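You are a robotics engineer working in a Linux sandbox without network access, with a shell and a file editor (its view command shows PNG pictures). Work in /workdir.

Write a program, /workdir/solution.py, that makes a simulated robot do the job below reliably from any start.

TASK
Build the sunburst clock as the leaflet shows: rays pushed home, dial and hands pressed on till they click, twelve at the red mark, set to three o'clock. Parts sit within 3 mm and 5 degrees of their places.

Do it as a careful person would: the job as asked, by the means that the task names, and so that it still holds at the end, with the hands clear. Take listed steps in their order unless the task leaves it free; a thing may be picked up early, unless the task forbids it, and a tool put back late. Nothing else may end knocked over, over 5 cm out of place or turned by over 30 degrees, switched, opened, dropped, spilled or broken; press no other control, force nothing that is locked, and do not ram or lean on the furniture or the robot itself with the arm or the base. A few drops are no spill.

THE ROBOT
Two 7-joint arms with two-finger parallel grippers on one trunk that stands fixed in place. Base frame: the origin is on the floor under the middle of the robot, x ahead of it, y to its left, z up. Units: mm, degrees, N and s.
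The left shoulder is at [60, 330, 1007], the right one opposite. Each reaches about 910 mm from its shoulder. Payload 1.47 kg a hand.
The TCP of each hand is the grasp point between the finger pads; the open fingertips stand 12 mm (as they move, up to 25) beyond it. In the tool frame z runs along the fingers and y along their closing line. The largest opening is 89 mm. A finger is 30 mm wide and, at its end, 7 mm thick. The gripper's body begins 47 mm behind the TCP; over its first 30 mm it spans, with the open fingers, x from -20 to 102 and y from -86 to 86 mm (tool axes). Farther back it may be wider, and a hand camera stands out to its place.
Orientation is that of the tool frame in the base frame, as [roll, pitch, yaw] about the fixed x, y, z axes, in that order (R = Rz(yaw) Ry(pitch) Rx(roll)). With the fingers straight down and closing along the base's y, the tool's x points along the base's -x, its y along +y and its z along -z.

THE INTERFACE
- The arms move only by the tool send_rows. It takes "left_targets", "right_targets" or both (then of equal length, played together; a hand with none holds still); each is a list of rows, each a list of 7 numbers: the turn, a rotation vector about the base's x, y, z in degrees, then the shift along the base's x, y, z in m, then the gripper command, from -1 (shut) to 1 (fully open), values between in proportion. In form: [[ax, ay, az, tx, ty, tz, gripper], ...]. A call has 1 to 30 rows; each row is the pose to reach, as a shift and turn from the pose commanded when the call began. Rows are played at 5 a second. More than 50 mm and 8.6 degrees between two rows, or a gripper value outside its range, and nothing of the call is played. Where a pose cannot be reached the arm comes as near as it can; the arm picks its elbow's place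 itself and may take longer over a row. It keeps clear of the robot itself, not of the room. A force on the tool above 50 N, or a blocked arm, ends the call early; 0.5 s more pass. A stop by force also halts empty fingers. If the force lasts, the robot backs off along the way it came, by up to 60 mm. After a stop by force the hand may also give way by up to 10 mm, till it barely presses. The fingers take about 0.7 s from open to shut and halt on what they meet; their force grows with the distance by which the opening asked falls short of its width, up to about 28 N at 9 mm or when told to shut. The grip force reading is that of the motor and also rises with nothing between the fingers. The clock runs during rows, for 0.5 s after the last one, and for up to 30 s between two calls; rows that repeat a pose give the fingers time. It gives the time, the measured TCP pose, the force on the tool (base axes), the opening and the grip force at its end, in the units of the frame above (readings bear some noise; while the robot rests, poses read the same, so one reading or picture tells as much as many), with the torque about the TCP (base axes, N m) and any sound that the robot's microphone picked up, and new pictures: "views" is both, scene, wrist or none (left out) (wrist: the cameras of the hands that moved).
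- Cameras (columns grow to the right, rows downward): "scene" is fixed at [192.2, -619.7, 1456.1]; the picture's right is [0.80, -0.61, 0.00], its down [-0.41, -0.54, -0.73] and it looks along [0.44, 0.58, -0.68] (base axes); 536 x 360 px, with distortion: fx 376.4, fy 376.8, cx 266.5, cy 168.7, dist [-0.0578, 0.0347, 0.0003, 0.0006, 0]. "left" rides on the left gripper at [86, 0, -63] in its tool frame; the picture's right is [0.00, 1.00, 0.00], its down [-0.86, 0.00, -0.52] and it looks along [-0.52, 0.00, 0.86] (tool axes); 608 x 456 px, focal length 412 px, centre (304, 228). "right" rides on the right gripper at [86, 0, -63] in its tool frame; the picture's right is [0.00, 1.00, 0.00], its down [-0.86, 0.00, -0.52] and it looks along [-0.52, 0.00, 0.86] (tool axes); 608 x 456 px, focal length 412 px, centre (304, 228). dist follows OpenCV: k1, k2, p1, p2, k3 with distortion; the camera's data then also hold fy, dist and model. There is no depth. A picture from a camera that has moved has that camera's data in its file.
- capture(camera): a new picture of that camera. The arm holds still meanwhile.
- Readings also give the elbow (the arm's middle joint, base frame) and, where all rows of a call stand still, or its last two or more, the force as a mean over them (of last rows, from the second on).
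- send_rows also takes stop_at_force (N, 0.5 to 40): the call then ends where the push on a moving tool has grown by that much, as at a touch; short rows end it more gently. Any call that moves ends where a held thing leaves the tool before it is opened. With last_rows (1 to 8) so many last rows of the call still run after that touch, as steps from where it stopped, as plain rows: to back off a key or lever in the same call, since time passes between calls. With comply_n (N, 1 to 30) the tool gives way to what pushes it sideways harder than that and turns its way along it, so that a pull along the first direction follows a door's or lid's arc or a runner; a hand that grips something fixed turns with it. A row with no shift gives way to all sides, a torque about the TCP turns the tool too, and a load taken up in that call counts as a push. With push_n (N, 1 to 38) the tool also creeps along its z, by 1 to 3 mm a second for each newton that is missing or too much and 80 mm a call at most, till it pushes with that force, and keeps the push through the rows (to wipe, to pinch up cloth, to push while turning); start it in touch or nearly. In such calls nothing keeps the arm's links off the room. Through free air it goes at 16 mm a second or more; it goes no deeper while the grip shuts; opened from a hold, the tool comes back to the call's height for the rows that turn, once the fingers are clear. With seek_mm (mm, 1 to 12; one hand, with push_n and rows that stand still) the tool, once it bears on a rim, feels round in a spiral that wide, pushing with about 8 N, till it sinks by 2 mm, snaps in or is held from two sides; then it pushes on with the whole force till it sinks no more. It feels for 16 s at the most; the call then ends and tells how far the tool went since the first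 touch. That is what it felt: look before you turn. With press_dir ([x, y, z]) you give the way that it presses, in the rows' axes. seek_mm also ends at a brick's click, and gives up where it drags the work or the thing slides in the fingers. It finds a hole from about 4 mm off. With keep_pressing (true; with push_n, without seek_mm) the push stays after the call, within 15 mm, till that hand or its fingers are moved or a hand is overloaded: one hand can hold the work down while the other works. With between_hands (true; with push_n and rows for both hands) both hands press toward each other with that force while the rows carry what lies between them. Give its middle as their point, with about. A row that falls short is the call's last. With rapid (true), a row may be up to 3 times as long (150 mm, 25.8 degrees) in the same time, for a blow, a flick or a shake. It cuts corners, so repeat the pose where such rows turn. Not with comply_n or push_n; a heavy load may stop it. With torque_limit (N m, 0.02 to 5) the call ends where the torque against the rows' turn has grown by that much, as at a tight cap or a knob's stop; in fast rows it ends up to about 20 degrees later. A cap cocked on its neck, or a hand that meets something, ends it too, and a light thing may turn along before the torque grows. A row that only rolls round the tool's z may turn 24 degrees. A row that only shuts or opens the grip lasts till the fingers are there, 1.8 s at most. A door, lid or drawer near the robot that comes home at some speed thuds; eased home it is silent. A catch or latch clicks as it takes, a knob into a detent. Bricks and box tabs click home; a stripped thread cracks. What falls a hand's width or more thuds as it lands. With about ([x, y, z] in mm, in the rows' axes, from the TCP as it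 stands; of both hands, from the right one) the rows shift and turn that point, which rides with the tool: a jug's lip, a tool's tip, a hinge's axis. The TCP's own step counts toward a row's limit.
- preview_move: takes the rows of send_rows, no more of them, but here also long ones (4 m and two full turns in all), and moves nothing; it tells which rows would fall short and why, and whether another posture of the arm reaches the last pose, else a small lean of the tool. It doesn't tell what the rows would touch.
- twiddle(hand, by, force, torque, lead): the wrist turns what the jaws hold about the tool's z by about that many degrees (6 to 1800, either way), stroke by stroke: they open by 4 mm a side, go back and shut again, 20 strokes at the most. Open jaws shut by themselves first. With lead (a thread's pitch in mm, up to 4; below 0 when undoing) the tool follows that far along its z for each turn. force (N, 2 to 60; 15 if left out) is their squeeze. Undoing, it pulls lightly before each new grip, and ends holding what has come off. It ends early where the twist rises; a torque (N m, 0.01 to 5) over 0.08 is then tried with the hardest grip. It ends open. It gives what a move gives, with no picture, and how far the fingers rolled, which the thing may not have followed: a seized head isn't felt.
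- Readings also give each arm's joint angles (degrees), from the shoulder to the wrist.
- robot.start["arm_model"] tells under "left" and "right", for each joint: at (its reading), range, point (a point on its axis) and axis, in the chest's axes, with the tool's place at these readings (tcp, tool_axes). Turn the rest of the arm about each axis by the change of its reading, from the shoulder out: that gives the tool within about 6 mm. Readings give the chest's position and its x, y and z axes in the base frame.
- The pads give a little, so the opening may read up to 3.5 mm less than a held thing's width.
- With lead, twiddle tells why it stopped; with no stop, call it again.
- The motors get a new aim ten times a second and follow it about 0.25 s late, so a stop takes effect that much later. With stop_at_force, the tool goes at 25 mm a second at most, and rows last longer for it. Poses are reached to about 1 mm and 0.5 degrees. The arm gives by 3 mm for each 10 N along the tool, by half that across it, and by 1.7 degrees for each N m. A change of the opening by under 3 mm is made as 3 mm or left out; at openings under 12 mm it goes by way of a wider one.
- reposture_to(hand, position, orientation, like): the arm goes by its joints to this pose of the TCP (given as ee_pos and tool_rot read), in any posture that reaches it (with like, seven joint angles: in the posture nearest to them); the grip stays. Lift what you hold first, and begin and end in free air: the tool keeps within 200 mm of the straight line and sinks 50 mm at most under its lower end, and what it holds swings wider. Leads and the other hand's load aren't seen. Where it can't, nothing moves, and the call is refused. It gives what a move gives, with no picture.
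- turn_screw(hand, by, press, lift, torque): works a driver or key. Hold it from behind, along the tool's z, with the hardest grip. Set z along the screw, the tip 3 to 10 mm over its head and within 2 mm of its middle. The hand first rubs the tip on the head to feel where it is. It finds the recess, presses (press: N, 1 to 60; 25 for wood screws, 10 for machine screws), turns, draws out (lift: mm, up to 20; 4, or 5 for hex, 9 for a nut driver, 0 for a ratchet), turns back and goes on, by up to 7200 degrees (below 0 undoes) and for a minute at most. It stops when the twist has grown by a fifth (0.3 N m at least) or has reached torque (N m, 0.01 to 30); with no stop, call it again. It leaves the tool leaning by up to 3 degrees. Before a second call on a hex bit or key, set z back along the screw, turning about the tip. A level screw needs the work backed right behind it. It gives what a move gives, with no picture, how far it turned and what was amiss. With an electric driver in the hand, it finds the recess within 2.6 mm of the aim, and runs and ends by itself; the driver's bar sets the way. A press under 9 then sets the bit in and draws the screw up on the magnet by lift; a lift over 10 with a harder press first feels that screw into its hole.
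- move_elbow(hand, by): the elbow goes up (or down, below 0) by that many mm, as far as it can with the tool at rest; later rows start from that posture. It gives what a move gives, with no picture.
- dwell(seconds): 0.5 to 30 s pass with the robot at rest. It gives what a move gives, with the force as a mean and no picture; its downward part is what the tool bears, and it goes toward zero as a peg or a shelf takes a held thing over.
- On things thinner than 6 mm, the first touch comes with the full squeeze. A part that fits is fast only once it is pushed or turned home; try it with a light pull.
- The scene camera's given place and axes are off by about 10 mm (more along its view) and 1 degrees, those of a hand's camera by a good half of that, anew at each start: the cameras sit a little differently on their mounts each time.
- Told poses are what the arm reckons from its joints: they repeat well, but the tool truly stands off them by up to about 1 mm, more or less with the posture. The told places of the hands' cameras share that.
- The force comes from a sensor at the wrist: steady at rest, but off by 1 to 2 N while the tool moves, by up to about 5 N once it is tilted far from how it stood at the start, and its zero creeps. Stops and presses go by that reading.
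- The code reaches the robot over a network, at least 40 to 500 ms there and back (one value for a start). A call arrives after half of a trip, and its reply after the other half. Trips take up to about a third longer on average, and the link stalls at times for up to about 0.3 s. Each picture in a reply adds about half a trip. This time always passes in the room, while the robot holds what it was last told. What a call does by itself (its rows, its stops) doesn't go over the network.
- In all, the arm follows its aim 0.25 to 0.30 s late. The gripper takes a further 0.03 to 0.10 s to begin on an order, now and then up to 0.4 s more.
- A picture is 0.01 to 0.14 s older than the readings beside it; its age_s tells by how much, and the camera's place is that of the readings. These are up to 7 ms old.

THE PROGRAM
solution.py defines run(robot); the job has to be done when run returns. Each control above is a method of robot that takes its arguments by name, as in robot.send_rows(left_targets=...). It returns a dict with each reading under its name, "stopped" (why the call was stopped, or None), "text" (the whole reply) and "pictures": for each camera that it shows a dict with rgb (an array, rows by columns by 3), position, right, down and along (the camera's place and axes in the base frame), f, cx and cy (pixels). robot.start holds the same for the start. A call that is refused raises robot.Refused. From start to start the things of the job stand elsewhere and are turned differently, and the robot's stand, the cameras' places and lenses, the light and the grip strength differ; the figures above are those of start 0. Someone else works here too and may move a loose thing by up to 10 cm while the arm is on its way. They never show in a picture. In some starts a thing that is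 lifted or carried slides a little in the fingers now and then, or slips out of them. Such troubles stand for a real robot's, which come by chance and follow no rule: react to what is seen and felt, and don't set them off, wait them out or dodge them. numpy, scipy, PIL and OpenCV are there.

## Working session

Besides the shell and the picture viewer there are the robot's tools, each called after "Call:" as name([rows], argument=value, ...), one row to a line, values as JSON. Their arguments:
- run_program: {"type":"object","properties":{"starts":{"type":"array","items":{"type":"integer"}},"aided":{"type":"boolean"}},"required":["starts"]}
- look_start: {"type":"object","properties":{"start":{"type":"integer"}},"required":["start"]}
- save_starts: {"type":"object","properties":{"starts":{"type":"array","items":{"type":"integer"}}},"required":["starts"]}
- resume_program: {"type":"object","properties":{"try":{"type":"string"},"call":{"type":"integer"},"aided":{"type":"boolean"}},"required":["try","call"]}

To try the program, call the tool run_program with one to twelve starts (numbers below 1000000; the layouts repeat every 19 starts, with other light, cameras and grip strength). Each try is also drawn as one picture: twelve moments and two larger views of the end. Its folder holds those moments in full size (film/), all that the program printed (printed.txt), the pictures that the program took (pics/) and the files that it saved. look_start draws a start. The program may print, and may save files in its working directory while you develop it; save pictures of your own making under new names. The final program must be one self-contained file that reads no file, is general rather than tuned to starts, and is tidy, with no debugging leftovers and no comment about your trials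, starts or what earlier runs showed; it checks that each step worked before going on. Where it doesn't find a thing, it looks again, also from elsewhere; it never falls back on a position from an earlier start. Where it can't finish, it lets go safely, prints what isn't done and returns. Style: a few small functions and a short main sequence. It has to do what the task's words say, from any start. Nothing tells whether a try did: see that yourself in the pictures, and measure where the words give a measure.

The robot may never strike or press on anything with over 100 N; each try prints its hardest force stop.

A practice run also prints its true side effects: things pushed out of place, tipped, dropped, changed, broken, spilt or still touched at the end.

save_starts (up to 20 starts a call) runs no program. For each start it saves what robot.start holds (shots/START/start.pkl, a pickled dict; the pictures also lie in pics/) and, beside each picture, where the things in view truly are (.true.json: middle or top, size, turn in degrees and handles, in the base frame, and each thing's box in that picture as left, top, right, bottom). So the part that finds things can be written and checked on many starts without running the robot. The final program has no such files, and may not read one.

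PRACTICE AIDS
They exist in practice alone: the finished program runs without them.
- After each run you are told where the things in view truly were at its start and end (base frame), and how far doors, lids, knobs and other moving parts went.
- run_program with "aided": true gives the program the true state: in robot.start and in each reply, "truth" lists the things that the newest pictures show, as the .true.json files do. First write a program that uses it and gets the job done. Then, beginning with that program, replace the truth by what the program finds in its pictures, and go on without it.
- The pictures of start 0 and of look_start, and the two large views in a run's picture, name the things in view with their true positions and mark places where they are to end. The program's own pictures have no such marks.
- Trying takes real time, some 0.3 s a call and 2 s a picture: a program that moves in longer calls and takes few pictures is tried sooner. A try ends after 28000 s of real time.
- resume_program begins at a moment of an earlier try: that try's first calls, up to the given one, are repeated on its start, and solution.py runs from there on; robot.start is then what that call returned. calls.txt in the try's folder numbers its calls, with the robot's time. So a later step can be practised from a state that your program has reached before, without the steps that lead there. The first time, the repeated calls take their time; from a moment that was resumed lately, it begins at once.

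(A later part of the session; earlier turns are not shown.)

```bash
cd /workdir; ls s; wc -l s/[a-z]_*.py; for s in 11 17 15 14 4; do echo == $s; tail -n 8 runs/027_start$s/log.txt | cut -c1-200; done
```

```text
__pycache__
a_base.py
b_shapes.py
c_vision.py
d_survey.py
dev.py
e_handling.py
ed.py
f_rays.py
g_face.py
hooks.py
lg.sh
mounts.pkl
o1.txt
o2.txt
rods_test.txt
rp.py
t1.py
t10.py
t11.py
t12.py
t13.py
t14.py
t15.py
t16.py
t17.py
t18.py
t19.py
t2.py
t20.py
t21.py
t3.py
t4.py
t5.py
t6.py
t7.py
t8.py
t9.py
tape.py
z_main.py
  283 s/a_base.py
   93 s/b_shapes.py
  229 s/c_vision.py
  192 s/d_survey.py
  151 s/e_handling.py
  152 s/f_rays.py
  154 s/g_face.py
   47 s/z_main.py
 1301 total
== 11
    84 see brass rod <[617.5   7.8 808.1] h-74.8 t[0.8 0.3] s0.91> moved [-0.6  0.1 -1. ] err [-0.6  0.1 -0.9] 0.2
carried gap 12.5 <[-2.3 -0.1 21.7] h0.1 t[ 0.1 -0.8] s0.00>
    85 !   
False [ 42.7  74.3 -33.9  22.9  32.6  86.2 105.4] True [ 45.3  42.1 -43.9  88.7  31.8  62.2  68.5]
    87 force [ 0.  -0.3 -0.4] tcp [ 655.8 -200.2  850.4] | other [ 0.1 -0.2  0.2] [589.7 449.8 949.7]
    91 ! stopped in row 7 (right hand): the force on the tool changed by as much as   
[ 590.2 -449.8  949.1]
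calls 94 cpu 9
== 17
    37 see brass rod <[514.3 -78.4 808.3] h-74.8 t[22.7  6.1] s0.80> moved [-0.5 -0.1  0.3] err [-1.4  0.1 -3.7] 0.2
carried gap 12.0 <[-6.9  0.1 21.6] h0.1 t[ -0.1 -23.8] s0.00>
    38 !   
False [ 39.   69.8  -5.7  27.7   5.6  82.6 111.2] True [18.6 33.5 -7.7 90.4  4.8 56.4 84.6]
    40 force [ 0.  -0.1 -0.3] tcp [ 655.2 -199.9  850.5] | other [-0.4  0.3  0.2] [589.9 450.7 950.1]
    44 ! stopped in row 8 (right hand): the force on the tool changed by as much as   
[ 590.6 -450.7  951.7]
calls 47 cpu 5
== 15
    48 see brass rod <[623.6 -86.  809.5] h105.1 t[-0.3 -0.2] s0.92> moved [0.2 0.1 0.5] err [ 2.4  0.2 -1.5] 0.1
carried gap 12.4 <[ 0.8  0.1 20.2] h179.9 t[0.1 0.1] s0.00>
    49 !   
False [ 36.9  72.7  -7.3  22.5   7.3  84.9 109.1] True [18.4 33.8 -7.6 90.   4.7 56.5 84.6]
    51 force [-0.2  0.1  0. ] tcp [ 655.3 -200.3  850.7] | other [-0.3 -0.1  0.1] [589.9 450.3 950.2]
    55 ! stopped in row 7 (right hand): the force on the tool changed by as much as   
[ 590.2 -449.2  950.5]
calls 58 cpu 5
== 14
held <[ 2.2  0.  20.2] h180.0 t[-0.1  0. ] s0.00>
    51 see brass rod <[527.5 -85.3 807.8] h104.9 t[-0.6 -0.1] s0.89> moved [ 1.   0.1 -1.3] err [ 3.3  1.1 -1.2] -0.1
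carried gap 12.5 <[ 1.2  0.1 21.5] h180.0 t[-0.1  0.7] s0.00>
    52 !   
False [ 40.2  72.6 -13.4  22.8  12.7  85.1 109.6] True [ 21.6  33.9 -11.6  90.2   7.7  56.7  83. ]
    54 force [-0.2  0.  -0.1] tcp [ 654.9 -199.9  850.8] | other [-0.1 -0.3  0. ] [589.9 450.1 950.1]
[ 590.1 -449.6  950.6]
calls 61 cpu 6
== 4
held <[-7.5  0.  21.4] h0.0 t[ -0.2 -14.9] s0.00>
    62 see brass rod <[594.5 -31.7 807.3] h-74.8 t[14.2  4. ] s0.95> moved [-0.5  0.  -1.8] err [-1.3 -0.8 -2.7] 0.2
carried gap 12.5 <[-8.4 -0.  23.1] h-0.2 t[ -0.2 -14.9] s0.00>
    63 !   
False [ 40.5  72.5 -19.4  23.8  18.4  84.8 107.8] True [ 30.1  35.4 -22.5  90.1  15.   57.5  78.3]
    65 force [ 0.2  0.1 -0.2] tcp [ 654.7 -200.   850.5] | other [ 0.1  0.2 -0.2] [590.  450.5 950.1]
[ 589.6 -449.5  950. ]
calls 72 cpu 6
```

```bash
cd /workdir; cat s/a_base.py s/b_shapes.py; cat s/tape.py s/hooks.py s/lg.sh
```

```text
"""Builds the sunburst clock: walnut rays, brass rods, dial, hour hand, minute hand.

Lengths are in mm, angles in degrees, forces in N, places in the base frame.
"""
from contextlib import suppress
from dataclasses import dataclass, field
from itertools import chain, product

import cv2
import numpy as np
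from scipy import fft, ndimage
from scipy.optimize import least_squares
from scipy.spatial.transform import Rotation


class Setback(Exception):
    """A step did not work; it may be tried again."""


# ---------------------------------------------------------------- geometry

UP = np.array([0.0, 0.0, 1.0])
FLIP = np.diag([1.0, -1.0, -1.0])


def turn(vector):
    return Rotation.from_rotvec(vector, degrees=True).as_matrix()


def turn_vector(axes):
    return Rotation.from_matrix(axes).as_rotvec(degrees=True)


def spin(angle):
    return turn(angle * UP)


def along(heading):
    return spin(heading)[:, 0]


def heading_of(vector):
    return np.degrees(np.arctan2(vector[1], vector[0]))


def wrap(angle, period=360):
    return (angle + period / 2) % period - period / 2


def unit(vectors):
    return vectors / np.maximum(np.linalg.norm(vectors, axis=-1, keepdims=True), 1e-9)


def apart(a, b):
    """Distance seen from above."""
    return np.linalg.norm(np.asarray(a)[..., :2] - np.asarray(b)[..., :2], axis=-1)


def at_height(point, z):
    return np.array([point[0], point[1], z])


def tilt_of(normal):
    """Rotation vector that takes the vertical to this direction."""
    return unit(np.cross(UP, normal)) * np.degrees(np.arccos(np.clip(normal[2], -1, 1)))


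def tool_axes(camera_side, lean=0.0, toward=0.0):
    """Fingers down and leaning toward a heading, with the camera on the given side."""
    return turn(-lean * along(toward + 90)) @ spin(camera_side) @ FLIP


def heading_and_tilt(axes):
    tilt = tilt_of(axes[:, 2])
    return heading_of(turn(-tilt) @ axes[:, 0]), tilt


class Pose:
    def __init__(self, place, axes):
        self.place, self.axes = np.array(place, float), axes
        self.score = 0.0

    @property
    def heading(self):
        return heading_of(self.axes[:, 0])

    def __call__(self, points):
        return self.place + np.asarray(points, float) @ self.axes.T

    def __matmul__(self, other):
        return Pose(self(other.place), self.axes @ other.axes)

    def inverse(self):
        return Pose(-self.place @ self.axes, self.axes.T)

    def local(self, points):
        return (points - self.place) @ self.axes

    def nudged(self, change):
        """Shifted by change[:3] and turned by change[3:], in its own axes."""
        return Pose(self(change[:3]), self.axes @ turn(change[3:]))

    def shifted(self, shift):
        return Pose(self.place + shift, self.axes)


# ---------------------------------------------------------------- the robot

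CAMERA_PLACE = np.array([86.0, 0.0, -63.0])
CAMERA_AXES = Rotation.from_matrix([[0, 1, 0], [-0.8566, 0, -0.5161], [-0.5161, 0, 0.8566]]).as_matrix()
CAMERA_SLANT = 31.0
WIDE_OPEN = 88.8
STILL = (np.zeros(3), np.zeros(3))


def fingertip(gap):
    """How far the fingertips stand beyond the TCP."""
    return np.interp(gap, [0, 24, 50, 70, 89], [24.6, 25.5, 23.0, 19.0, 12.6])


class Arm:
    """One arm with its gripper and camera. Both arms share the dict of readings and the list of sounds."""

    def __init__(self, robot, name, readings, sounds):
        self.robot, self.name, self.readings, self.sounds = robot, name, readings, sounds
        self.side = 1 if name == "left" else -1
        self.shoulder = np.array([60.0, 330.0 * self.side, 1007.0])
        self.partner = None
        self.opening = WIDE_OPEN
        self.source = None      # pose in which it took what it carries
        self.mount = np.zeros(6)
        self.wound = self.outward(self.tcp) + self.side * self.joints[6]
        self.track_heading()

    def read(self, key):
        return np.array(self.readings[f"{self.name}_{key}"], float)

    @property
    def tcp(self):
        return self.read("ee_pos")

    @property
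    def pose(self):
        return Pose(self.tcp, Rotation.from_euler("xyz", self.read("tool_rot"), degrees=True).as_matrix())

    @property
    def joints(self):
        return self.read("joint angles")

    @property
    def gap(self):
        return float(self.read("finger_gap"))

    def outward(self, point):
        return heading_of(point - self.shoulder)

    def reaches(self, point, fingers):
        """Can the fingers get down to this point on the table, pointing that way?"""
        lean = np.degrees(np.arcsin(fingers @ along(self.outward(point))))
        return apart(point, self.shoulder) <= np.interp(lean, [-45, 0, 20, 30, 40, 50], [470, 715, 795, 825, 850, 868])

    def track_heading(self):
        """Keeps the camera's side as an angle that counts whole turns."""
        self.wound += wrap(heading_and_tilt(self.pose.axes @ FLIP)[0] - self.wound)

    def rows(self, steps):
        grip = self.opening / WIDE_OPEN * 2 - 1
        return {f"{self.name}_targets": [[*map(float, rotation), *map(float, shift / 1000), grip]
                                         for rotation, shift in steps]}

    def play(self, steps, **options):
        """Plays (turn, shift) steps. True if they ran to their end."""
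        reply = self.robot.send_rows(**self.rows(steps), **options)
        self.readings.update(reply)
        self.sounds.append(str(reply.get("heard")))
        self.track_heading()
        return not reply["stopped"]

    def move(self, goal):
        """Goes straight to a pose, turning the wrist the way round that its joint allows. True if it got there."""
        heading, tilt = heading_and_tilt(goal.axes @ FLIP)
        heading = self.wound + wrap(heading - self.wound)
        twist = heading - self.outward(goal.place)
        if abs(twist) > 182 and abs(heading - self.wound) > 15:
            heading -= 360 * np.sign(twist)
        for _ in range(3):
            if self.joints[3] < 15:         # the elbow is overstretched
                self.reposture()
            start = self.pose
            shift, swing, leaning = goal.place - start.place, heading - self.wound, tilt_of(-start.axes[:, 2])
            count = int(max(np.linalg.norm(shift) / 35, (abs(swing) + np.linalg.norm(tilt - leaning)) / 8.4)) + 1
            parts = np.arange(1, count + 1)[:20] / count
            ways = [turn(leaning + (tilt - leaning) * t) @ tool_axes(self.wound + swing * t) for t in parts]
            if not self.play([(turn_vector(way @ start.axes.T), shift * t) for way, t in zip(ways, parts)]):
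                return False
            missed = np.linalg.norm(start.place + shift * parts[-1] - self.tcp)
            if count <= 20 and missed < 4 or missed > 12:
                return missed < 4 and abs(heading - self.wound) < 4
        return False

    def go(self, goal):
        if not self.move(goal):
            raise Setback(f"the {self.name} hand did not get where it was sent")

    def ease(self, goal, **options):
        """A short move that ends slowly. True if it ran to its end."""
        shift, rotation = goal.place - self.tcp, turn_vector(goal.axes @ self.pose.axes.T)
        count = min(int(max(np.linalg.norm(shift), np.linalg.norm(rotation)) / 3) + 2, 28)
        parts = [*(1 - np.linspace(1, 0, count + 1)[1:] ** 2), 1]
        return self.play([(rotation * t, shift * t) for t in parts], **options)

    def settle(self, goal):
        """A short move that is corrected until the readings match."""
        for _ in range(3):
            if not self.ease(goal):
                raise Setback(f"the {self.name} hand was stopped")
            if np.linalg.norm(goal.place - self.tcp) < 0.7:
                return

    def feel(self, goal):
        """A short move that ends at a touch. Gives the way that was left."""
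        self.ease(goal, stop_at_force=4)
        return np.linalg.norm(goal.place - self.tcp)

    def probe(self, tool, way, offsets):
        """Tries to advance from a pose, shifted by one offset after another. True once nothing is in the way."""
        for offset in offsets:
            self.settle(tool.shifted(offset))
            idle = self.steady_force()
            if self.ease(self.pose.shifted(way), stop_at_force=6) and (idle - self.steady_force()) @ unit(way) < 1.5:
                return True
            self.ease(self.pose.shifted(-way))
        return False

    def jaws(self, opening):
        self.opening, self.source = opening, None
        self.play([STILL])

    def grip(self, kind):
        self.jaws(0)
        if not -3.5 < self.gap - kind.width < 4:
            raise Setback(f"the fingers missed the {kind.name}")

    def steady_force(self):
        self.play([STILL] * 2)
        return self.read("wrist_force")

    def view(self):
        self.play([STILL], views="wrist")
        return View(self.readings["pictures"][self.name], self, (self, self.partner))

    def reposture(self):
        """Brings the arm into its usual posture, elbow bent and over the arm's line; the tool returns to its pose."""
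        outward = self.outward(self.tcp)
        like = [-self.side * outward, 20, 0, max(self.joints[3], 60), 0, 50, self.side * (self.wound - outward)]
        with suppress(self.robot.Refused):
            self.readings.update(self.robot.reposture_to(
                hand=self.name, position=self.tcp.tolist(), orientation=self.read("tool_rot").tolist(),
                like=[float(angle) for angle in like]))

    def rest_shoulder(self):
        """High over the table, undoes the drift of the shoulder's joints toward their ends."""
        if max(abs(self.joints[[0, 2]])) > 70 and self.tcp[2] > 850:
            self.reposture()

    def look_at(self, point, distance, axes):
        self.move(Pose(point - axes @ (CAMERA_AXES[2] * distance + CAMERA_PLACE), axes))
        self.rest_shoulder()
        return self.view()

    def look_down(self, point, height):
        self.opening = WIDE_OPEN
        return self.look_at(point, height, tool_axes(0, CAMERA_SLANT, 0))

    def rise(self, z):
        if self.tcp[2] < z - 3:
            self.go(Pose(at_height(self.tcp, z), self.pose.axes))

    def park(self):
        place = np.array([590, 450 * self.side, 950])
        if np.linalg.norm(place - self.tcp) > 10:
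            self.move(Pose(place, tool_axes(np.clip(self.wound, -120, 120))))
            self.rest_shoulder()

# ---------------------------------------------------------------- the parts

EDGE, TICK, ANY_COLOUR = 0, 1, 2    # an edge of the part's colour, a thin dark line, an edge of any colour


def turned(profile, axis):
    """Surface points of a convex body of revolution, from (position, radius) pairs."""
    angles = np.arange(32) * np.pi / 16
    points = np.array([(s, r * np.cos(a), r * np.sin(a)) for s, r in profile for a in angles])
    return np.roll(points, axis, 1)


def slab(sections, bevel=0.0, z=0.0):
    """Corners of a convex bar, from (x, half width, half thickness) sections."""
    return np.array([(x, a * (w - i), z + b * (t - j)) for x, w, t in sections
                     for a in (1, -1) for b in (1, -1) for i, j in ((0, bevel), (bevel, 0))], float)


def strokes(starts, ends, count, z=0.0, sort=EDGE):
    """Rows of (point, direction, sort of line) along straight lines."""
    return np.array([(*(a + (b - a) * t), z, *unit(b - a), 0, sort)
                     for a, b in zip(np.array(starts, float), np.array(ends, float))
                     for t in np.linspace(0.12, 0.88, count)])


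def polygon(corners, count, z=0.0):
    return strokes(corners, np.roll(corners, -1, 0), count, z)


def face(sections, count, z):
    """The rim of a flat top, from (x, half width) sections."""
    return polygon([*sections, *[(x, -w) for x, w in sections[::-1]]], count, z)


def ring(radius, z, count):
    return np.array([(*(radius * along(a) + z * UP), *along(a + 90), 0) for a in np.arange(count) * 360 / count])


def ticks(headings, inner, outer, count):
    ways = np.array([along(a)[:2] for a in headings])
    return strokes(ways * inner, ways * outer, count, sort=TICK)


@dataclass(eq=False)
class Kind:
    """A sort of part. Its origin is on the line where it is gripped, its x axis points to its tip or red mark."""
    name: str
    looks: list             # (colour that sets it off from its ground, its rough height over the table there)
    doubt: tuple            # of a first guess at its shift and turn
    plain: float            # the score from which it counts as seen
    count: int = 4          # guesses to follow up in one picture
    pieces: tuple = ()      # convex bodies, seen by their outline
    lines: np.ndarray = field(default_factory=lambda: np.zeros((0, 7)))
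    red: float = 0          # radius of its red mark
    width: float = 0        # where it is gripped
    opening: float = 0      # of the jaws that go round it
    grip: float = 0         # height of the gripped point over the origin
    under: float = 0        # how far the fingers may go under the origin
    home: float = 0         # rays: radius of the origin when pushed home; else its height over the drum
    lying: float = 0        # rays: height of the origin when lying on the table
    sag: float = 0          # rays: tilt when lying on the table


RUDDY, YELLOW, NOT_GREEN, DARK = (1, -2, 1), (0, 1, -1), (1, -1, 0), (-0.3, -0.3, -0.3)
DRUM_HEIGHT = 24
BALL = [(41 - 9 * np.cos(a), 9 * np.sin(a)) for a in np.linspace(0, np.pi, 15)]
DOME = [(0, 7.0), (6, 7.0), (7.5, 6.3), (9, 4.4), (10, 1.5)]
DRUM_MARKS = np.vstack([polygon([(28, 28), (-28, 28), (-28, -28), (28, -28)], 14),
                        polygon([(59, 0), (34, 11), (34, -11)], 7)])
DIAL_MARKS = np.vstack([ticks([30, 60, 120, 150, 210, 240, 300, 330], 42, 59, 6), ticks([90, 180, 270], 52, 59, 3),
                        polygon([(48.5, 0), (59.5, 4), (59.5, -4)], 3)])

DRUM = Kind("drum", [(None, DRUM_HEIGHT)], (4, 4, 4, 0.3, 0.3, 3), 0.75, red=43, width=9.9, opening=36,
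            lines=np.vstack([DRUM_MARKS, ring(61.5, -0.5, 48)]))
DIAL = Kind("dial", [(None, 20)], (5, 5, 6, 8, 6, 3), 0.75, red=56, width=21.5, opening=42, grip=6, home=4,
            lines=np.vstack([DIAL_MARKS, ring(61.5, 1.0, 48)]))
WALNUT = Kind("walnut ray", [(RUDDY, 20), (DARK, 7)], (4, 4, 6, 2, 3, 3), 0.62, 10,
              width=24, opening=36, under=13, home=98, lying=4.5,
              lines=np.vstack([face([(-35.7, 6.3), (0, 11.8), (38, 6.8), (75.7, 1.8)], 10, 4.3),
                               strokes([(-59.8, 4.8), (-38, -4.8), (-59.8, -4.8)],
                                       [(-38, 4.8), (-59.8, -4.8), (-59.8, 4.8)], 10, 2.5, ANY_COLOUR)]))
ROD = Kind("brass rod", [(YELLOW, 14)], (4, 4, 6, 2, 4, 3), 0.6, 14,
           width=12.4, opening=20, under=11, home=100, lying=7.0, sag=2.8,
           pieces=[turned(profile, 0) for profile in (
               [(-64, 1.5), (-62, 3), (-40, 3)], [(-40, 5), (-35.5, 5), (-32.5, 2.5)], [(-32.5, 2.5), (33, 2.5)],
               [(-12.5, 2.5), (-9, 6.2), (9, 6.2), (12.5, 2.5)], BALL)])
HOUR = Kind("hour hand", [(NOT_GREEN, 8), (DARK, 0), (DARK, 29)], (3, 3, 2, 2, 2, 4), 0.7,
            width=15.6, opening=32, grip=5, home=14.5,
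            pieces=[turned([(0, 7.8), (8, 7.8)], 2), slab([(6, 2.3, 0.6), (23.5, 4.5, 0.6), (39, 0.2, 0.6)], z=4)])
MINUTE = Kind("minute hand", [(NOT_GREEN, 8), (DARK, 0), (DARK, 29)], (3, 3, 2, 2, 2, 4), 0.7,
              width=14, opening=32, grip=5, home=22.5,
              pieces=[turned(DOME, 2), slab([(6, 2, 0.6), (33, 3.2, 0.6), (56, 0.2, 0.6)], z=4)])
"""dev only: record / replay wrapper with logging"""
import pickle,glob,time,sys,os,re,traceback,functools
import numpy as np, cv2
class Stop(BaseException): pass
def pack(r):
    r=dict(r); r['pictures']={k:{**p,'rgb':cv2.imencode('.png',np.asarray(p['rgb'],np.uint8),[cv2.IMWRITE_PNG_COMPRESSION,1])[1]} for k,p in (r.get('pictures') or {}).items()}; return r
def unpack(r):
    r=dict(r); r['pictures']={k:{**p,'rgb':cv2.imdecode(p['rgb'],1)} for k,p in r['pictures'].items()}; return r
def read(f):
    out=[]
    with open(f,'rb') as h:
        while 1:
            try: out.append(pickle.load(h))
            except Exception: return out
class Tape:
    def __init__(s,robot,past=None,upto=0,last=10**9):
        s.robot=robot; s.past=read(past)[:upto+1] if past else []; s.n=0; s.last=last; s.truth=None
        s.Refused=robot.Refused if robot else type('Refused',(Exception,),{})
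        s.out=open('tape.pkl','wb') if robot else None
        s.start=unpack(s.past[0][2]) if s.past else robot.start
        if s.out: pickle.dump(s.past[0] if s.past else ('start',{},pack(s.start)),s.out)
    def call(s,name,**k):
        s.n+=1
        if s.n>s.last: raise Stop()
        if s.n<len(s.past):
            e=s.past[s.n]; r=unpack(e[2])
            if e[0]!=name or set(e[1])!=set(k): print('TAPE MISMATCH',s.n,name,list(k),list(e[1])); raise Stop()
        elif not s.robot: raise Stop()
        else:
            try: r=getattr(s.robot,name)(**k)
            except s.Refused as x: print('   ',s.n,'REFUSED',name,x); s.n-=1; raise
            e=(name,k,pack(r))
        if s.out: pickle.dump(e,s.out); s.out.flush()
        if r.get('truth') and r.get('pictures'): s.truth=r['truth']
        ex=[e[:170] for e in r['text'].split('chest axes')[-1].split('\n')[1:] if e.strip() and not re.match(r'(picture|left camera|right camera|truth)',e)]
        if r['stopped'] or r.get('heard') or 'short' in r['text']: print('   ',s.n,'!',(r['stopped'] or '')[:75],r.get('heard') or '',[e for e in ex if not e.startswith(('stopped','heard'))] or '')
        s.reply=r
        return r
    def __getattr__(s,name): return functools.partial(s.call,name)
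def program(tape,snap=None,extra=None):
    src=open(snap).read() if snap else ''.join(open(f).read() for f in sorted(glob.glob('/workdir/s/[a-z]_*.py')))
    if tape.out: open('all.txt','w').write(src)
    G={'__name__':'prog'}; import types; m=types.ModuleType('prog'); sys.modules['prog']=m; G=m.__dict__
    exec(compile(src,'all.py','exec'),G); G['T']=tape
    exec(open('/workdir/s/hooks.py').read(),G)
    if extra: exec(extra,G)
    return G
def go(robot,past=None,upto=0,last=10**9,extra=None,snap=None):
    real=sys.stdout
    if robot: sys.stdout=open('log.txt','w',buffering=1)
    t=Tape(robot,past,upto,last); G=program(t,snap,extra); t0=time.process_time()
    try: G['run'](t)
    except Stop: print('stopped at',t.n)
    except Exception: print(traceback.format_exc())
    print('calls',t.n,'cpu',round(time.process_time()-t0))
    if robot:
        sys.stdout=real; print(*[l[:110] for l in open('log.txt').read().split('\n') if re.match('Trying|Not done|The clock|Trace|calls|\\w*Error',l)][-8:],sep='\n')
    return G

def from_state(run,skip,placed='',clicked=''):
    """code that restores the job from an earlier log and skips the first steps"""
    return f'''
import re,glob
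_txt=open(glob.glob('/workdir/runs/{run}*/log.txt')[-1]).read(); _skip=[{skip}]; _persist=persist
def persist(job,step,rounds):
    if _skip[0]=={skip}:
        for m in re.findall(r'calibrate (\\w+) table (\\S+) mount (.*)',_txt): getattr(job,m[0]).mount=np.array(eval(m[2])); print('calibrate',m[0],'table',m[1],'mount',m[2])
        job.table=np.mean([float(t) for t in re.findall(r'calibrate \\w+ table (\\S+)',_txt)])
        m=re.findall(r'choose_spot \\[(.*)\\] walnut ray:(\\S+) brass rod:(\\S+)',_txt)[-1]; print('choose_spot [%s] walnut ray:%s brass rod:%s'%m)
        job.spot=np.array(m[0].split(),float); job.lanes={{WALNUT:int(m[1]),ROD:int(m[2])}}
        d=[p for k,p in map(tpose,T.start.get('truth') or []) if k is DRUM]
        job.clock=Pose(at_height(job.spot,754),d[0].axes if d else np.eye(3)); job.placed=[{placed}]
    _skip[0]-=1
    return _skip[0]>=0 or _persist(job,step,rounds)
'''
np.set_printoptions(precision=1,suppress=True,linewidth=200)
SEEN=[]
def tpose(t):
    n=t['name']; c=np.array(t.get('centre',[0,0,0])); y=t.get('yaw',0)
    if n=='clock drum': return DRUM,Pose(at_height(c,754),spin(y+90))
    if n=='clock dial': return DIAL,Pose(c-[0,0,3],spin(y+90))
    if n=='walnut ray': return WALNUT,Pose(c-8*along(y),spin(y))
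    if n=='brass rod': return ROD,Pose(c+6*along(y),spin(y))
    if n=='short hour hand': return HOUR,Pose(c-15.7*along(y)-[0,0,4],spin(y))
    if n=='long minute hand': return MINUTE,Pose(c-24.5*along(y+90)-[0,0,5],spin(y+90))
    return None,None
def vs(kind,p):
    ts=[q for k,q in map(tpose,T.truth or []) if k is kind]
    if not ts: return ''
    t=min(ts,key=lambda t:apart(t.place,p.place)); return f'err {t.local(p.place)} {wrap(p.heading-t.heading):.1f}'
def show(x):
    if isinstance(x,Pose): return f'<{x.place} h{x.heading:.1f} t{tilt_of(x.axes[:,2]*np.sign(x.axes[2,2]))[:2]} s{x.score:.2f}>'
    if isinstance(x,(Kind,Arm)): return x.name
    if isinstance(x,float): return f'{x:.1f}'
    if isinstance(x,dict): return ' '.join(f'{show(k)}:{show(v)}' for k,v in x.items())
    if isinstance(x,(tuple,list)): return ' '.join(show(v) for v in x)
    if isinstance(x,(View,Job)) or callable(x) or isinstance(x,np.ndarray) and x.size>9: return ''
    return str(x)
def log(name,after=None,args=True):
    f=globals().get(name)
    if not f: return
    def g(*a,**k):
        if not after: print(T.n,name,show(a) if args else '')
        r=f(*a,**k)
        if after: print(' ',T.n,name,after(r,*a))
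        return r
    globals()[name]=g
_loc=locate
def locate(views,kind,guess,doubt,tries=3):
    p=_loc(views,kind,guess,doubt,tries)
    if tries>1 or sys._getframe(1).f_code.co_name=='inspect':
        if not T.out: SEEN.append((T.n,views,kind,p,guess))
        if tries>1: print('   ',T.n,'see',kind.name,show(p),'moved',guess.local(p.place),vs(kind,p))
    return p
import sys
for n in ('fit_ray','nudge_ray','turn_clock','fetch_ray','hold_both','start_tenon','push_home','fit_dial','fit_hand','press','put_on','set_right','press_top'): log(n)
log('draw_aside',lambda r,j,a,rod,ax,sh:f'{sh} tcp {a.tcp} f {a.read("wrist_force")}')
log('calibrate',lambda r,j,a:f'{a.name} table {r:.1f} mount {np.round(a.mount,2).tolist()}')
log('choose_spot',lambda r,j,*a:f'{j.spot} {show(j.lanes)}')
def tout(kind):
    tp=[tpose(t) for t in T.truth or []]; D=[p for k,p in tp if k is DRUM]
    return '' if not D else ' | true '+' '.join(f'{s}:{o:.1f}' for s,o in sorted((int(round((heading_of(p.place-D[0].place)-D[0].heading)/30)*30%360),apart(p.place,D[0].place)-kind.home) for k,p in tp if k is kind and apart(p.place,D[0].place)<122))
log('inspect',lambda r,j,v,k:show(r)+tout(k))
log('find',lambda r,j,a,k,*b:f'{k.name} {show(r)} {vs(k,r[1])}')
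log('close_on',lambda r,a,k,*t:f'{a.name} {k.name} gap {a.gap} off {a.tcp-min(t,key=lambda t:np.linalg.norm(t.axes-a.pose.axes)).place} tilt {tilt_of(-a.pose.axes[:,2])[:2]} j {a.read("joint angles").round().astype(int)}')
_st=Arm.reposture
def st(s):
    n,j,p=T.n,s.read('joint angles'),s.tcp; _st(s)
    if T.n>n: print('   ',T.n,'reposture',s.name,p,j.round().astype(int),'>',s.read('joint angles').round().astype(int),s.tcp-p)
Arm.reposture=st
_sf=Arm.steady_force
def sf(s):
    f=_sf(s); print('   ',T.n,'force',f,'tcp',s.tcp,'| other',s.partner.read('wrist_force'),s.partner.tcp); return f
Arm.steady_force=sf
_play=Arm.play
def play(s,steps,**o):
    r=_play(s,steps,**o)
    if s.partner.name+'_targets' in o or 'push_n' in o: print('   ',T.n,'push',s.read('wrist_force'),s.tcp,'| other',s.partner.read('wrist_force'),s.partner.tcp)
    return r
Arm.play=play
_pl2=Arm.play
def play2(s,steps,**o):
    r=_pl2(s,steps,**o)
    if sys._getframe(1).f_code.co_name=='press': print('   ',T.n,'pr',s.read('wrist_force'),s.tcp,s.gap)
    return r
Arm.play=play2
#!/bin/bash
# summary of runs: lg.sh 025
for d in /workdir/runs/$1*; do echo "== $d"; grep -nE "Trying|Not done|clock is|Trace|Error|calls|nudge_ray|press_top|thud|choose_spot" $d/log.txt | cut -c1-${2:-130} | head -${3:-25}; done
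```

```bash
cd /workdir; cat s/c_vision.py s/d_survey.py
```

```text
# ---------------------------------------------------------------- seeing


def hull_of(pixels):
    return cv2.convexHull(pixels.astype(np.float32), returnPoints=False)[:, 0]


def depth_in(corners, pixels):
    """How far pixels lie inside a convex outline."""
    sides = unit(np.roll(corners, -1, 0) - corners)
    normals = np.stack([-sides[:, 1], sides[:, 0]])
    return (pixels @ normals - (corners * normals.T).sum(1)).min(1)


def sample(image, pixels):
    pixels = pixels.astype(np.float32)
    return cv2.remap(image, pixels[..., 0], pixels[..., 1], cv2.INTER_LINEAR)


class View:
    """A wrist camera's picture and the pose of the tool that took it. Fingers of the listed arms are masked."""

    def __init__(self, picture, arm, masked):
        self.picture = picture
        self.rgb = np.asarray(picture["rgb"], np.float32)
        self.focal = picture["f"]
        self.centre = np.array([picture["cx"], picture["cy"]]) - 0.5
        self.tool = arm.pose
        self.set_mount(arm.mount)
        self.tone = np.log(self.rgb + 16)
        gx, gy = (ndimage.gaussian_filter(self.tone, (1, 1, 0), order) for order in ((0, 1, 0), (1, 0, 0)))
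        self.slopes = gx + 1j * gy
        square = ndimage.gaussian_filter((self.slopes ** 2).sum(2), 0.7)
        self.grain = square / (abs(square) + 0.04 ** 2)
        self.clear = np.pad(np.ones(np.array(square.shape) - 4, np.float32), 2)
        for hand, side in product(masked, (1, -1)):
            self.hide(hand.pose([(x, side * (hand.gap / 2 + y), fingertip(hand.gap) - back) for x in (15, -15)
                                 for back, thick in ((0, 7), (20, 14), (60, 24)) for y in (0, thick)]))

    def set_mount(self, mount):
        self.place = self.tool(CAMERA_PLACE + mount[:3])
        self.axes = turn(mount[3:]) @ CAMERA_AXES @ self.tool.axes.T

    def hide(self, corners):
        """Leaves out what lies behind a convex body."""
        if ((corners - self.place) @ self.axes[2]).min() > 20:
            pixels = self.project(corners)
            outline = np.rint(pixels[hull_of(pixels)]).astype(np.int32)
            cv2.fillConvexPoly(self.clear, outline, 0)
            cv2.polylines(self.clear, [outline], True, 0, 4)
            self.grain *= self.clear

    def project(self, points):
        seen = (points - self.place) @ self.axes.T
        return self.centre + self.focal * seen[..., :2] / np.maximum(seen[..., 2:], 1.0)

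    def sight(self, pixel):
        return (pixel - self.centre) / self.focal @ self.axes[:2] + self.axes[2]

    def on_level(self, pixel, z):
        sight = self.sight(pixel)
        return self.place + sight * (z - self.place[2]) / min(sight[2], -0.05)

    def shading(self, tint):
        """Points across each edge to the side that has more of a colour."""
        slope = self.slopes @ np.array(tint, np.float32)
        return slope / np.hypot(abs(slope), 0.025) * self.clear

    def colour(self, points, tint):
        return np.median(sample(self.tone, self.project(points)[None])[0] @ tint)

    def outline(self, kind, pose):
        """Rows of (point, direction, sort of line) that should show, in the part's axes."""
        hulls = [piece[hull_of(self.project(pose(piece)))] for piece in kind.pieces]
        flat = [self.project(pose(hull)) for hull in hulls]
        step = max(2.0, self.focal * 1.5 / np.linalg.norm(pose.place - self.place))
        rows = [kind.lines]
        for hull, corners in zip(hulls, flat):
            way = np.r_[0, np.cumsum(np.linalg.norm(np.roll(corners, -1, 0) - corners, axis=1))]
            stops = np.linspace(0, way[-1], int(min(way[-1] / step, 200)) + 4)[1:-1]
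            i = np.searchsorted(way, stops) - 1
            sides = (np.roll(hull, -1, 0) - hull)[i]
            points = hull[i] + sides * ((stops - way[i]) / (way[i + 1] - way[i]))[:, None]
            pixels, free = self.project(pose(points)), np.ones(len(points), bool)
            for other in flat:
                if other is not corners:
                    free &= depth_in(other, pixels) < -1
            rows.append(np.c_[points, unit(sides), 0 * stops][free])
        return np.vstack(rows)

    def trace(self, rows, pose):
        """Pixels and inward normals of an outline."""
        pixels = self.project(pose(rows[:, :3]))
        ahead = unit(self.project(pose(rows[:, :3] + 0.1 * rows[:, 3:6])) - pixels)
        return pixels, np.stack([-ahead[:, 1], ahead[:, 0]], 1)

    def edges(self, rows, pose, reach):
        """The outline's points that have an edge within reach, with that edge's pixels and normals."""
        pixels, normals = self.trace(rows, pose)
        across = np.arange(-reach - 3, reach + 3.1, 0.5)
        line = pixels[:, None] + across[:, None] * normals[:, None]
        sideways = normals[:, None, ::-1] * [1, -1]
        profile = sum(sample(self.rgb, line + k * sideways) for k in (-1.5, -0.5, 0.5, 1.5)) / 4
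        slope = np.linalg.norm(ndimage.gaussian_filter1d(profile, 1.6, 1, 1), axis=2) * 2
        dip = ndimage.gaussian_filter1d(profile.mean(2), 3.0, 1, 2) * 12
        strength = np.where(rows[:, 6:] == TICK, dip, slope)
        best = np.argmax((strength * (1 - 0.4 * (across / (reach + 1)) ** 2))[:, 6:-6], 1) + 6
        before, peak, after = (strength[np.arange(len(best)), best + k] for k in (-1, 0, 1))
        offset = across[best] + 0.25 * np.clip((before - after) / np.minimum(before - 2 * peak + after, -1e-6), -2, 2)
        found = pixels + offset[:, None] * normals
        good = (peak > 0.03 * (profile.mean((1, 2)) + 16)) & (sample(self.clear, found[None])[0] > 0.9)
        return rows[good, :3], found[good], normals[good]

    def agreement(self, kind, pose, tint=None):
        """Near 1 where edges (of that colour, if one is given) run along the whole outline, near 0 by chance."""
        rows = self.outline(kind, pose)
        pixels, normals = self.trace(rows[rows[:, 6] == EDGE] if tint else rows, pose)
        flow, power = (self.shading(tint), 1) if tint else (self.grain, 2)
        votes = sample(np.dstack([flow.real, flow.imag]), pixels[None])[0] @ [1, 1j]
        shown = max(sample(self.clear, pixels[None]).sum(), 0.6 * len(pixels))
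        return (votes * (normals @ [1, -1j]) ** power).real.sum() / shown

    def red_heading(self, kind, place):
        """Where the red mark lies round a drum or dial."""
        headings = np.arange(0, 360, 2.0)
        points = place + kind.red * np.array([along(a) for a in headings])
        red, green, blue = sample(self.rgb, self.project(points)[None])[0].T
        redness = (red - 2 * green + blue) / (red + green + blue + 40)
        return headings[np.argmax(ndimage.gaussian_filter1d(redness, 1.5, mode="wrap"))]


def misses(view, seen, pose):
    points, pixels, normals = seen
    return ((view.project(pose(points)) - pixels) * normals).sum(1)


def refine(views, kind, guess, doubt, start):
    """Draws a pose onto the pictures' edges. Doubt: how far its shift and turn may be off."""
    change = np.array(start, float)
    stiffness = 1 / np.square(doubt, dtype=float)
    widest = np.clip(2.5 * views[-1].focal / np.linalg.norm(guess.place - views[-1].place), 2, 5)
    for reach in np.rint(2 * np.interp(range(5), [0, 3], [widest, 2])) / 2:
        pose = guess.nudged(change)
        seen = [view.edges(view.outline(kind, pose), pose, reach) for view in views]

        def errors(trial):
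            moved = guess.nudged(trial)
            return np.concatenate([misses(view, s, moved) for view, s in zip(views, seen)])

        slopes = np.array([(errors(change + d) - errors(change)) * 100 for d in np.eye(6) / 100]).T
        for _ in range(3):
            error = errors(change)
            weight = 1 / (1 + (error * 4 / reach) ** 2) / reach ** 2
            change -= np.linalg.solve(slopes.T @ (slopes * weight[:, None]) + np.diag(stiffness),
                                      slopes.T @ (weight * error) + stiffness * change)
    pose = guess.nudged(change)
    pose.score = min(view.agreement(kind, pose) for view in views)
    return pose


def crossing(views, place, pixel):
    """Where the last view's sight line through a pixel passes the first view's through a place, or its level."""
    first, last = views[0], views[-1]
    ways = np.c_[unit(last.sight(pixel)), unit(first.place - place), np.zeros(3)]
    level = last.on_level(pixel, place[2])
    if first is last or abs(ways[:, 0] @ ways[:, 1]) > 0.98:
        return level
    return level + ways[:, 0] * np.linalg.lstsq(ways, place - level, rcond=None)[0][0]


def locate(views, kind, guess, doubt, tries=3):
    """Finds a part near a guess, first by sliding its outline over the last picture."""
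    view = views[-1]
    span = 2 * int(max(doubt[:2]) * view.focal / np.linalg.norm(guess.place - view.place)) + 2
    shifts = np.array(list(product(range(-span, span + 1, 2), repeat=2)))
    soft = np.pad(ndimage.gaussian_filter(view.grain, 1.0), 1)
    rows = view.outline(kind, guess)[::1 if kind.red else 2]
    yaws = 3.0 * np.arange(-(2 * doubt[5] // 3), 2 * doubt[5] // 3 + 1)
    options = []
    for pitch, yaw in product((-20, -10, 0, 10, 20) if doubt[4] > 8 else (0,), yaws):
        pixels, normals = view.trace(rows, guess.nudged(np.array([0, 0, 0, 0, pitch, yaw])))
        at = np.clip(np.rint(pixels + shifts[:, None] + 1).astype(int), 0, np.array(soft.shape[::-1]) - 1)
        votes = (soft[at[..., 1], at[..., 0]] @ (normals @ [1, -1j]) ** 2).real
        place = crossing(views, guess.place, view.project(guess.place) + shifts[np.argmax(votes)])
        options.append((votes.max(), np.r_[(place - guess.place) @ guess.axes, 0, pitch, yaw]))
    options.sort(key=lambda option: -option[0])
    return max((refine(views, kind, guess, doubt, start) for _, start in options[:tries]), key=lambda pose: pose.score)


def candidates(view, kind, tint, z, count):
    """Likely poses of a part anywhere in a picture taken from straight above."""
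    flow, power = (view.shading(tint), 1) if tint else (view.grain, 2)
    soft = ndimage.gaussian_filter(flow, 1.0)[::2, ::2]
    size = [fft.next_fast_len(n + 60) for n in soft.shape]
    spectrum = fft.fft2(soft, size)
    middle = view.on_level(view.centre, z)
    rows = view.outline(kind, Pose(middle, np.eye(3)))
    rows = rows[rows[:, 6] == EDGE] if tint else rows
    headings = np.arange(0, 90 if kind.red else 360, 4.0)
    votes = []
    for heading in headings:
        pixels, normals = view.trace(rows, Pose(middle, spin(heading)))
        at = np.rint((pixels - view.centre) / 2).astype(int)
        stencil = np.zeros(size, np.complex64)
        np.add.at(stencil, (at[:, 1] % size[0], at[:, 0] % size[1]), (normals @ [1, 1j]) ** power / len(rows))
        votes.append(fft.ifft2(spectrum * fft.fft2(stencil).conj()).real[:soft.shape[0], :soft.shape[1]])
    best, which = np.max(votes, 0), np.argmax(votes, 0)
    peaks = np.argwhere((best == ndimage.maximum_filter(best, 7)) & (best > 0.15))
    for peak in sorted(peaks, key=lambda peak: -best[tuple(peak)])[:count]:
        place = view.on_level(2.0 * peak[::-1], z)
        yield Pose(place, spin(view.red_heading(kind, place) if kind.red else headings[which[tuple(peak)]]))


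def overlaps(part, other):
    return (abs(part.local(other.place)[:2]) < [50, 7]).all()


def detect(view, kind, table, slack=0.0):
    """The parts of a kind that a picture from straight above shows, best first."""
    found, kept = [], []
    for tint, height in kind.looks:
        for guess in candidates(view, kind, tint, table + height, kind.count):
            found.append(locate([view], kind, guess, kind.doubt, 1))
            found[-1].score = (found[-1].score + view.agreement(kind, found[-1], tint)) / 2
    for pose in sorted(found, key=lambda pose: -pose.score):
        if pose.score > kind.plain - slack and not any(overlaps(other, pose) for other in kept):
            kept.append(pose)
    return kept

# ---------------------------------------------------------------- finding things

SWEEP = 182           # radius that the clock needs to turn
MAT_HEIGHT = 8
FINGER_ROOM = 25      # from a rod's middle line
GRID = np.stack(np.meshgrid(np.arange(400, 1000, 4.0), np.arange(-800, 600, 4.0), 0.0, indexing="ij"), -1)[:, :, 0]
FINGER_EDGES = Kind("fingers", [], (9, 9, 4, 1, 1, 1), 0.5, lines=np.array([
    (*((a + (b - a) * t) * [1, side, 1]), *(unit(b - a) * [1, side, 1]), 0)
    for side in (1, -1) for t in np.linspace(0.1, 0.9, 10)
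    for a, b in np.array([[(-11, 44.58, 10.61), (11, 44.58, 10.61)], [(-14.55, 44.58, -9.4), (-14.55, 44.58, 6.6)],
                          [(15.17, 47.6, 10.34), (15.17, 51.1, 10.34)], [(15.98, 51.42, -3.4), (15.98, 51.42, 8.6)]])]))


def has_click(sounds):
    return any("snap" in sound or "click" in sound for sound in sounds)


class Job:
    """The arms and what is known of the room."""

    def __init__(self, robot):
        readings, self.sounds = dict(robot.start), []   # what was heard since a part last went on the spindle
        self.left, self.right = (Arm(robot, name, readings, self.sounds) for name in ("left", "right"))
        self.left.partner, self.right.partner = self.right, self.left
        self.table = 730.0                              # its height, measured with the cameras' mounts
        self.clock = Pose([650, 0, 754], np.eye(3))     # middle of the drum's top, x toward the red mark
        self.spot = None                                # where the clock has room to turn
        self.lanes = {}                                 # headings from which the rays go in
        self.filled = set()                             # sockets that a ray has gone into
        self.nudged = set()                             # those of them whose ray has just been pushed again
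        self.placed = []                                # parts on the spindle, from the bottom up

    def nearer_arm(self, point):
        """The arm on that side; the other makes room."""
        arm = self.left if point[1] > 0 else self.right
        arm.partner.park()
        return arm

    def clicked(self, kind):
        return kind in self.placed[:-1] or has_click(self.sounds)


def expect(views, kind, guess, doubt):
    pose = locate(views, kind, guess, doubt)
    if pose.score < 0.5:
        raise Setback(f"the {kind.name} is not where it was")
    return pose


def mat_beside(job, view, rod):
    """How far a rod beside the mat must shift along its y to leave the fingers room."""
    def green(x, y):
        flat = Pose(at_height(rod.place, job.table + MAT_HEIGHT), spin(rod.heading))
        return view.colour(flat([(x + k, y, 0) for k in (-2, 0, 2)]), NOT_GREEN) < -0.08

    if not any(green(x, 10) and green(x, -10) for x in range(-50, 30, 10)):
        for gap, side in product(range(10, FINGER_ROOM), (1, -1)):
            if any(green(x, gap * side) for x in (-13, 0, 13)):
                return float(side * (gap - 1 - FINGER_ROOM))
    return 0.0


def turn_to_go(job, view, kind, ray):
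    """Rays go front first, but those by the clock before and those tight by the mat after all others."""
    tight = kind is ROD and abs(mat_beside(job, view, ray)) > 11
    return ray.score < kind.plain, from_rod(job.clock.place, ray) > SWEEP + 20, tight, ray.place[0]


def sightings(job, arm, kind, wanted):
    """Places where a part seems to be, from one outlook after another."""
    for x, y in product((665, 580, 780), (300, 480, 60)):
        view = arm.look_down(np.array([x, y * arm.side, job.table]), 470)
        found = [pose for pose in detect(view, kind, job.table, 0.08) if wanted(view, pose)]
        if kind.lying:
            found.sort(key=lambda pose: turn_to_go(job, view, kind, pose))
        yield from (pose.place for pose in found[:4])


def find(job, arm, kind, hints=(), wanted=lambda view, pose: True, height=250):
    """Gives a view of a part from straight above, and its pose."""
    for place in chain(hints, sightings(job, arm, kind, wanted)):
        view = arm.look_down(place, height)
        found = [pose for pose in detect(view, kind, job.table)
                 if wanted(view, pose) and apart(pose.place, place) < 0.25 * height]
        if found:
            return view, min(found, key=lambda pose: apart(pose.place, place) if kind.lying else -pose.score)
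    raise Setback(f"no {kind.name} is in sight")


def level(job, pose):
    return Pose(at_height(pose.place, job.table + DRUM_HEIGHT), spin(pose.heading))


def see_drum(job, arm):
    """Finds the drum anew. Gives a view from above."""
    view, drum = find(job, arm, DRUM, [job.clock.place], height=370)
    job.clock = level(job, expect([view], DRUM, level(job, drum), (2, 2, 0.3, 0.1, 0.1, 1)))
    return view


def see_fingers(arm, views):
    """A view of the open fingers against the brightest of several backgrounds, and their edges in it."""
    view = View({**views[0].picture, "rgb": np.max([v.rgb for v in views], 0)}, arm, ())
    fits = [locate([view], FINGER_EDGES, view.tool.nudged([0, 0, z, 0, 0, 0]), FINGER_EDGES.doubt, 1)
            for z in range(-16, 17, 4)]
    return view, view.edges(FINGER_EDGES.lines, max(fits, key=lambda fit: fit.score), 2)


def calibrate(job, arm):
    """Works out how the camera sits on the hand, from the drum and the fingertips. Gives the table's height."""
    drum = find(job, arm, DRUM, [job.clock.place], height=400)[1]
    job.clock, outward = drum, arm.outward(drum.place)
    views = [arm.look_at(drum.place + aside * along(outward + 90), distance, tool_axes(outward, 25, outward))
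             for distance, aside in ((320, 0), (220, 65), (220, -65), (150, 0))]
    marks = [view.edges(DRUM_MARKS, expect([view], DRUM, drum, (8, 8, 12, 1, 1, 3)), 2) for view in views]
    fingers, tips = see_fingers(arm, views)

    def errors(values):
        for view in (*views, fingers):
            view.set_mount(values[:6])
        pose = drum.nudged([*values[6:9], 0, 0, values[9]])
        return np.concatenate([*(misses(view, seen, pose) / 2 for view, seen in zip(views, marks)),
                               misses(fingers, tips, fingers.tool), values[:3] / 50])

    fit = least_squares(errors, least_squares(errors, np.zeros(10)).x, loss="cauchy", f_scale=0.3)
    if np.percentile(abs(fit.fun), 80) > 0.5 or len(tips[0]) < 40:
        raise Setback(f"the {arm.name} camera's pictures do not agree")
    arm.mount = fit.x[:6]
    return drum(fit.x[6:9])[2] - DRUM_HEIGHT


def bare_table(view, table):
    """Which cells of the grid show plain wood."""
    red, green, blue = ndimage.gaussian_filter(view.tone, (1.5, 1.5, 0)).transpose(2, 0, 1)
    wood = (green - blue < 0.42) & ((red > 5.55) | (red - green > 0.02) & (green - blue > 0.08) & (green > 4.1))
    return sample(wood * view.clear, view.project(GRID + table * UP)) > 0.5


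def room_in(cells):
    return 4.0 * ndimage.distance_transform_edt(cells)


def value_at(cells, point):
    return cells.flat[np.argmin(apart(GRID, point))]


def from_rod(points, rod):
    """Distance of points from a rod's middle line, seen from above."""
    x, y, _ = np.moveaxis(Pose(rod.place, spin(rod.heading)).local(points), -1, 0)
    return np.hypot(x - np.clip(x, -64, 50), y)


def survey(job):
    """Gives the cells of bare table and the rods that lie on it."""
    views = []
    for arm, stations in ((job.right, (-20, -245, -470)), (job.left, (60, 300))):
        arm.partner.park()
        views += [arm.look_down(np.array([685, y, job.table]), 470) for y in stations]
    see_drum(job, job.left)
    return read_table(job, views)


def read_table(job, views):
    bare = np.any([bare_table(view, job.table) for view in views], 0) | (apart(GRID, job.clock.place) < 80)
    labels = ndimage.label(ndimage.binary_opening(bare, np.ones((3, 3))))[0]
    bare = labels == value_at(labels, job.clock.place)
    holes = ndimage.label(~bare)[0]
    bare |= np.bincount(holes.ravel())[holes] < 15
    rods = [rod for view in views[:3] for rod in detect(view, ROD, job.table)]
    return bare, [rod for rod in rods if value_at(room_in(~bare), rod.place) < 30]


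def choose_spot(job, bare, rods):
    """Picks the place to work at, and the headings from which the rays can be laid before the drum."""
    x = GRID[..., 0]
    front = np.median([x[np.argmax(column), 0] for column in bare.T if column.any()])
    free = bare | (x < front + 12)
    near_rod = np.any([np.zeros_like(bare), *(from_rod(GRID, rod) < 22 for rod in rods)], 0)
    cleared = room_in(free | ndimage.binary_closing(free, np.ones((9, 9))) & near_rod)
    merit = np.minimum(cleared, SWEEP + 8) * 10 + 2 * np.minimum(room_in(free), SWEEP + 16)
    merit -= 0.3 * abs(x - 600) + 0.2 * abs(GRID[..., 1])
    for arm, lane in ((job.left, 60), (job.right, -75)):
        merit -= 20 * np.maximum(apart(GRID + 135 * along(lane), arm.shoulder) - 685, 0)
        merit -= 20 * np.maximum(apart(GRID, arm.shoulder) - (700 if arm is job.left else 750), 0)
    job.spot = GRID.reshape(-1, 3)[np.argmax(merit - 1e6 * (x < front + 80))]
    for arm, kind, reach in ((job.left, WALNUT, 208), (job.right, ROD, 188)):
        def worth(lane):
            room = value_at(cleared, job.spot + reach * along(lane))
            strain = max(apart(job.spot + 135 * along(lane), arm.shoulder) - 695, 0)
            return min(room, 16) - 0.1 * abs(abs(lane) - 75) - strain
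        job.lanes[kind] = max(arm.side * np.arange(40, 96, 5), key=worth)
```

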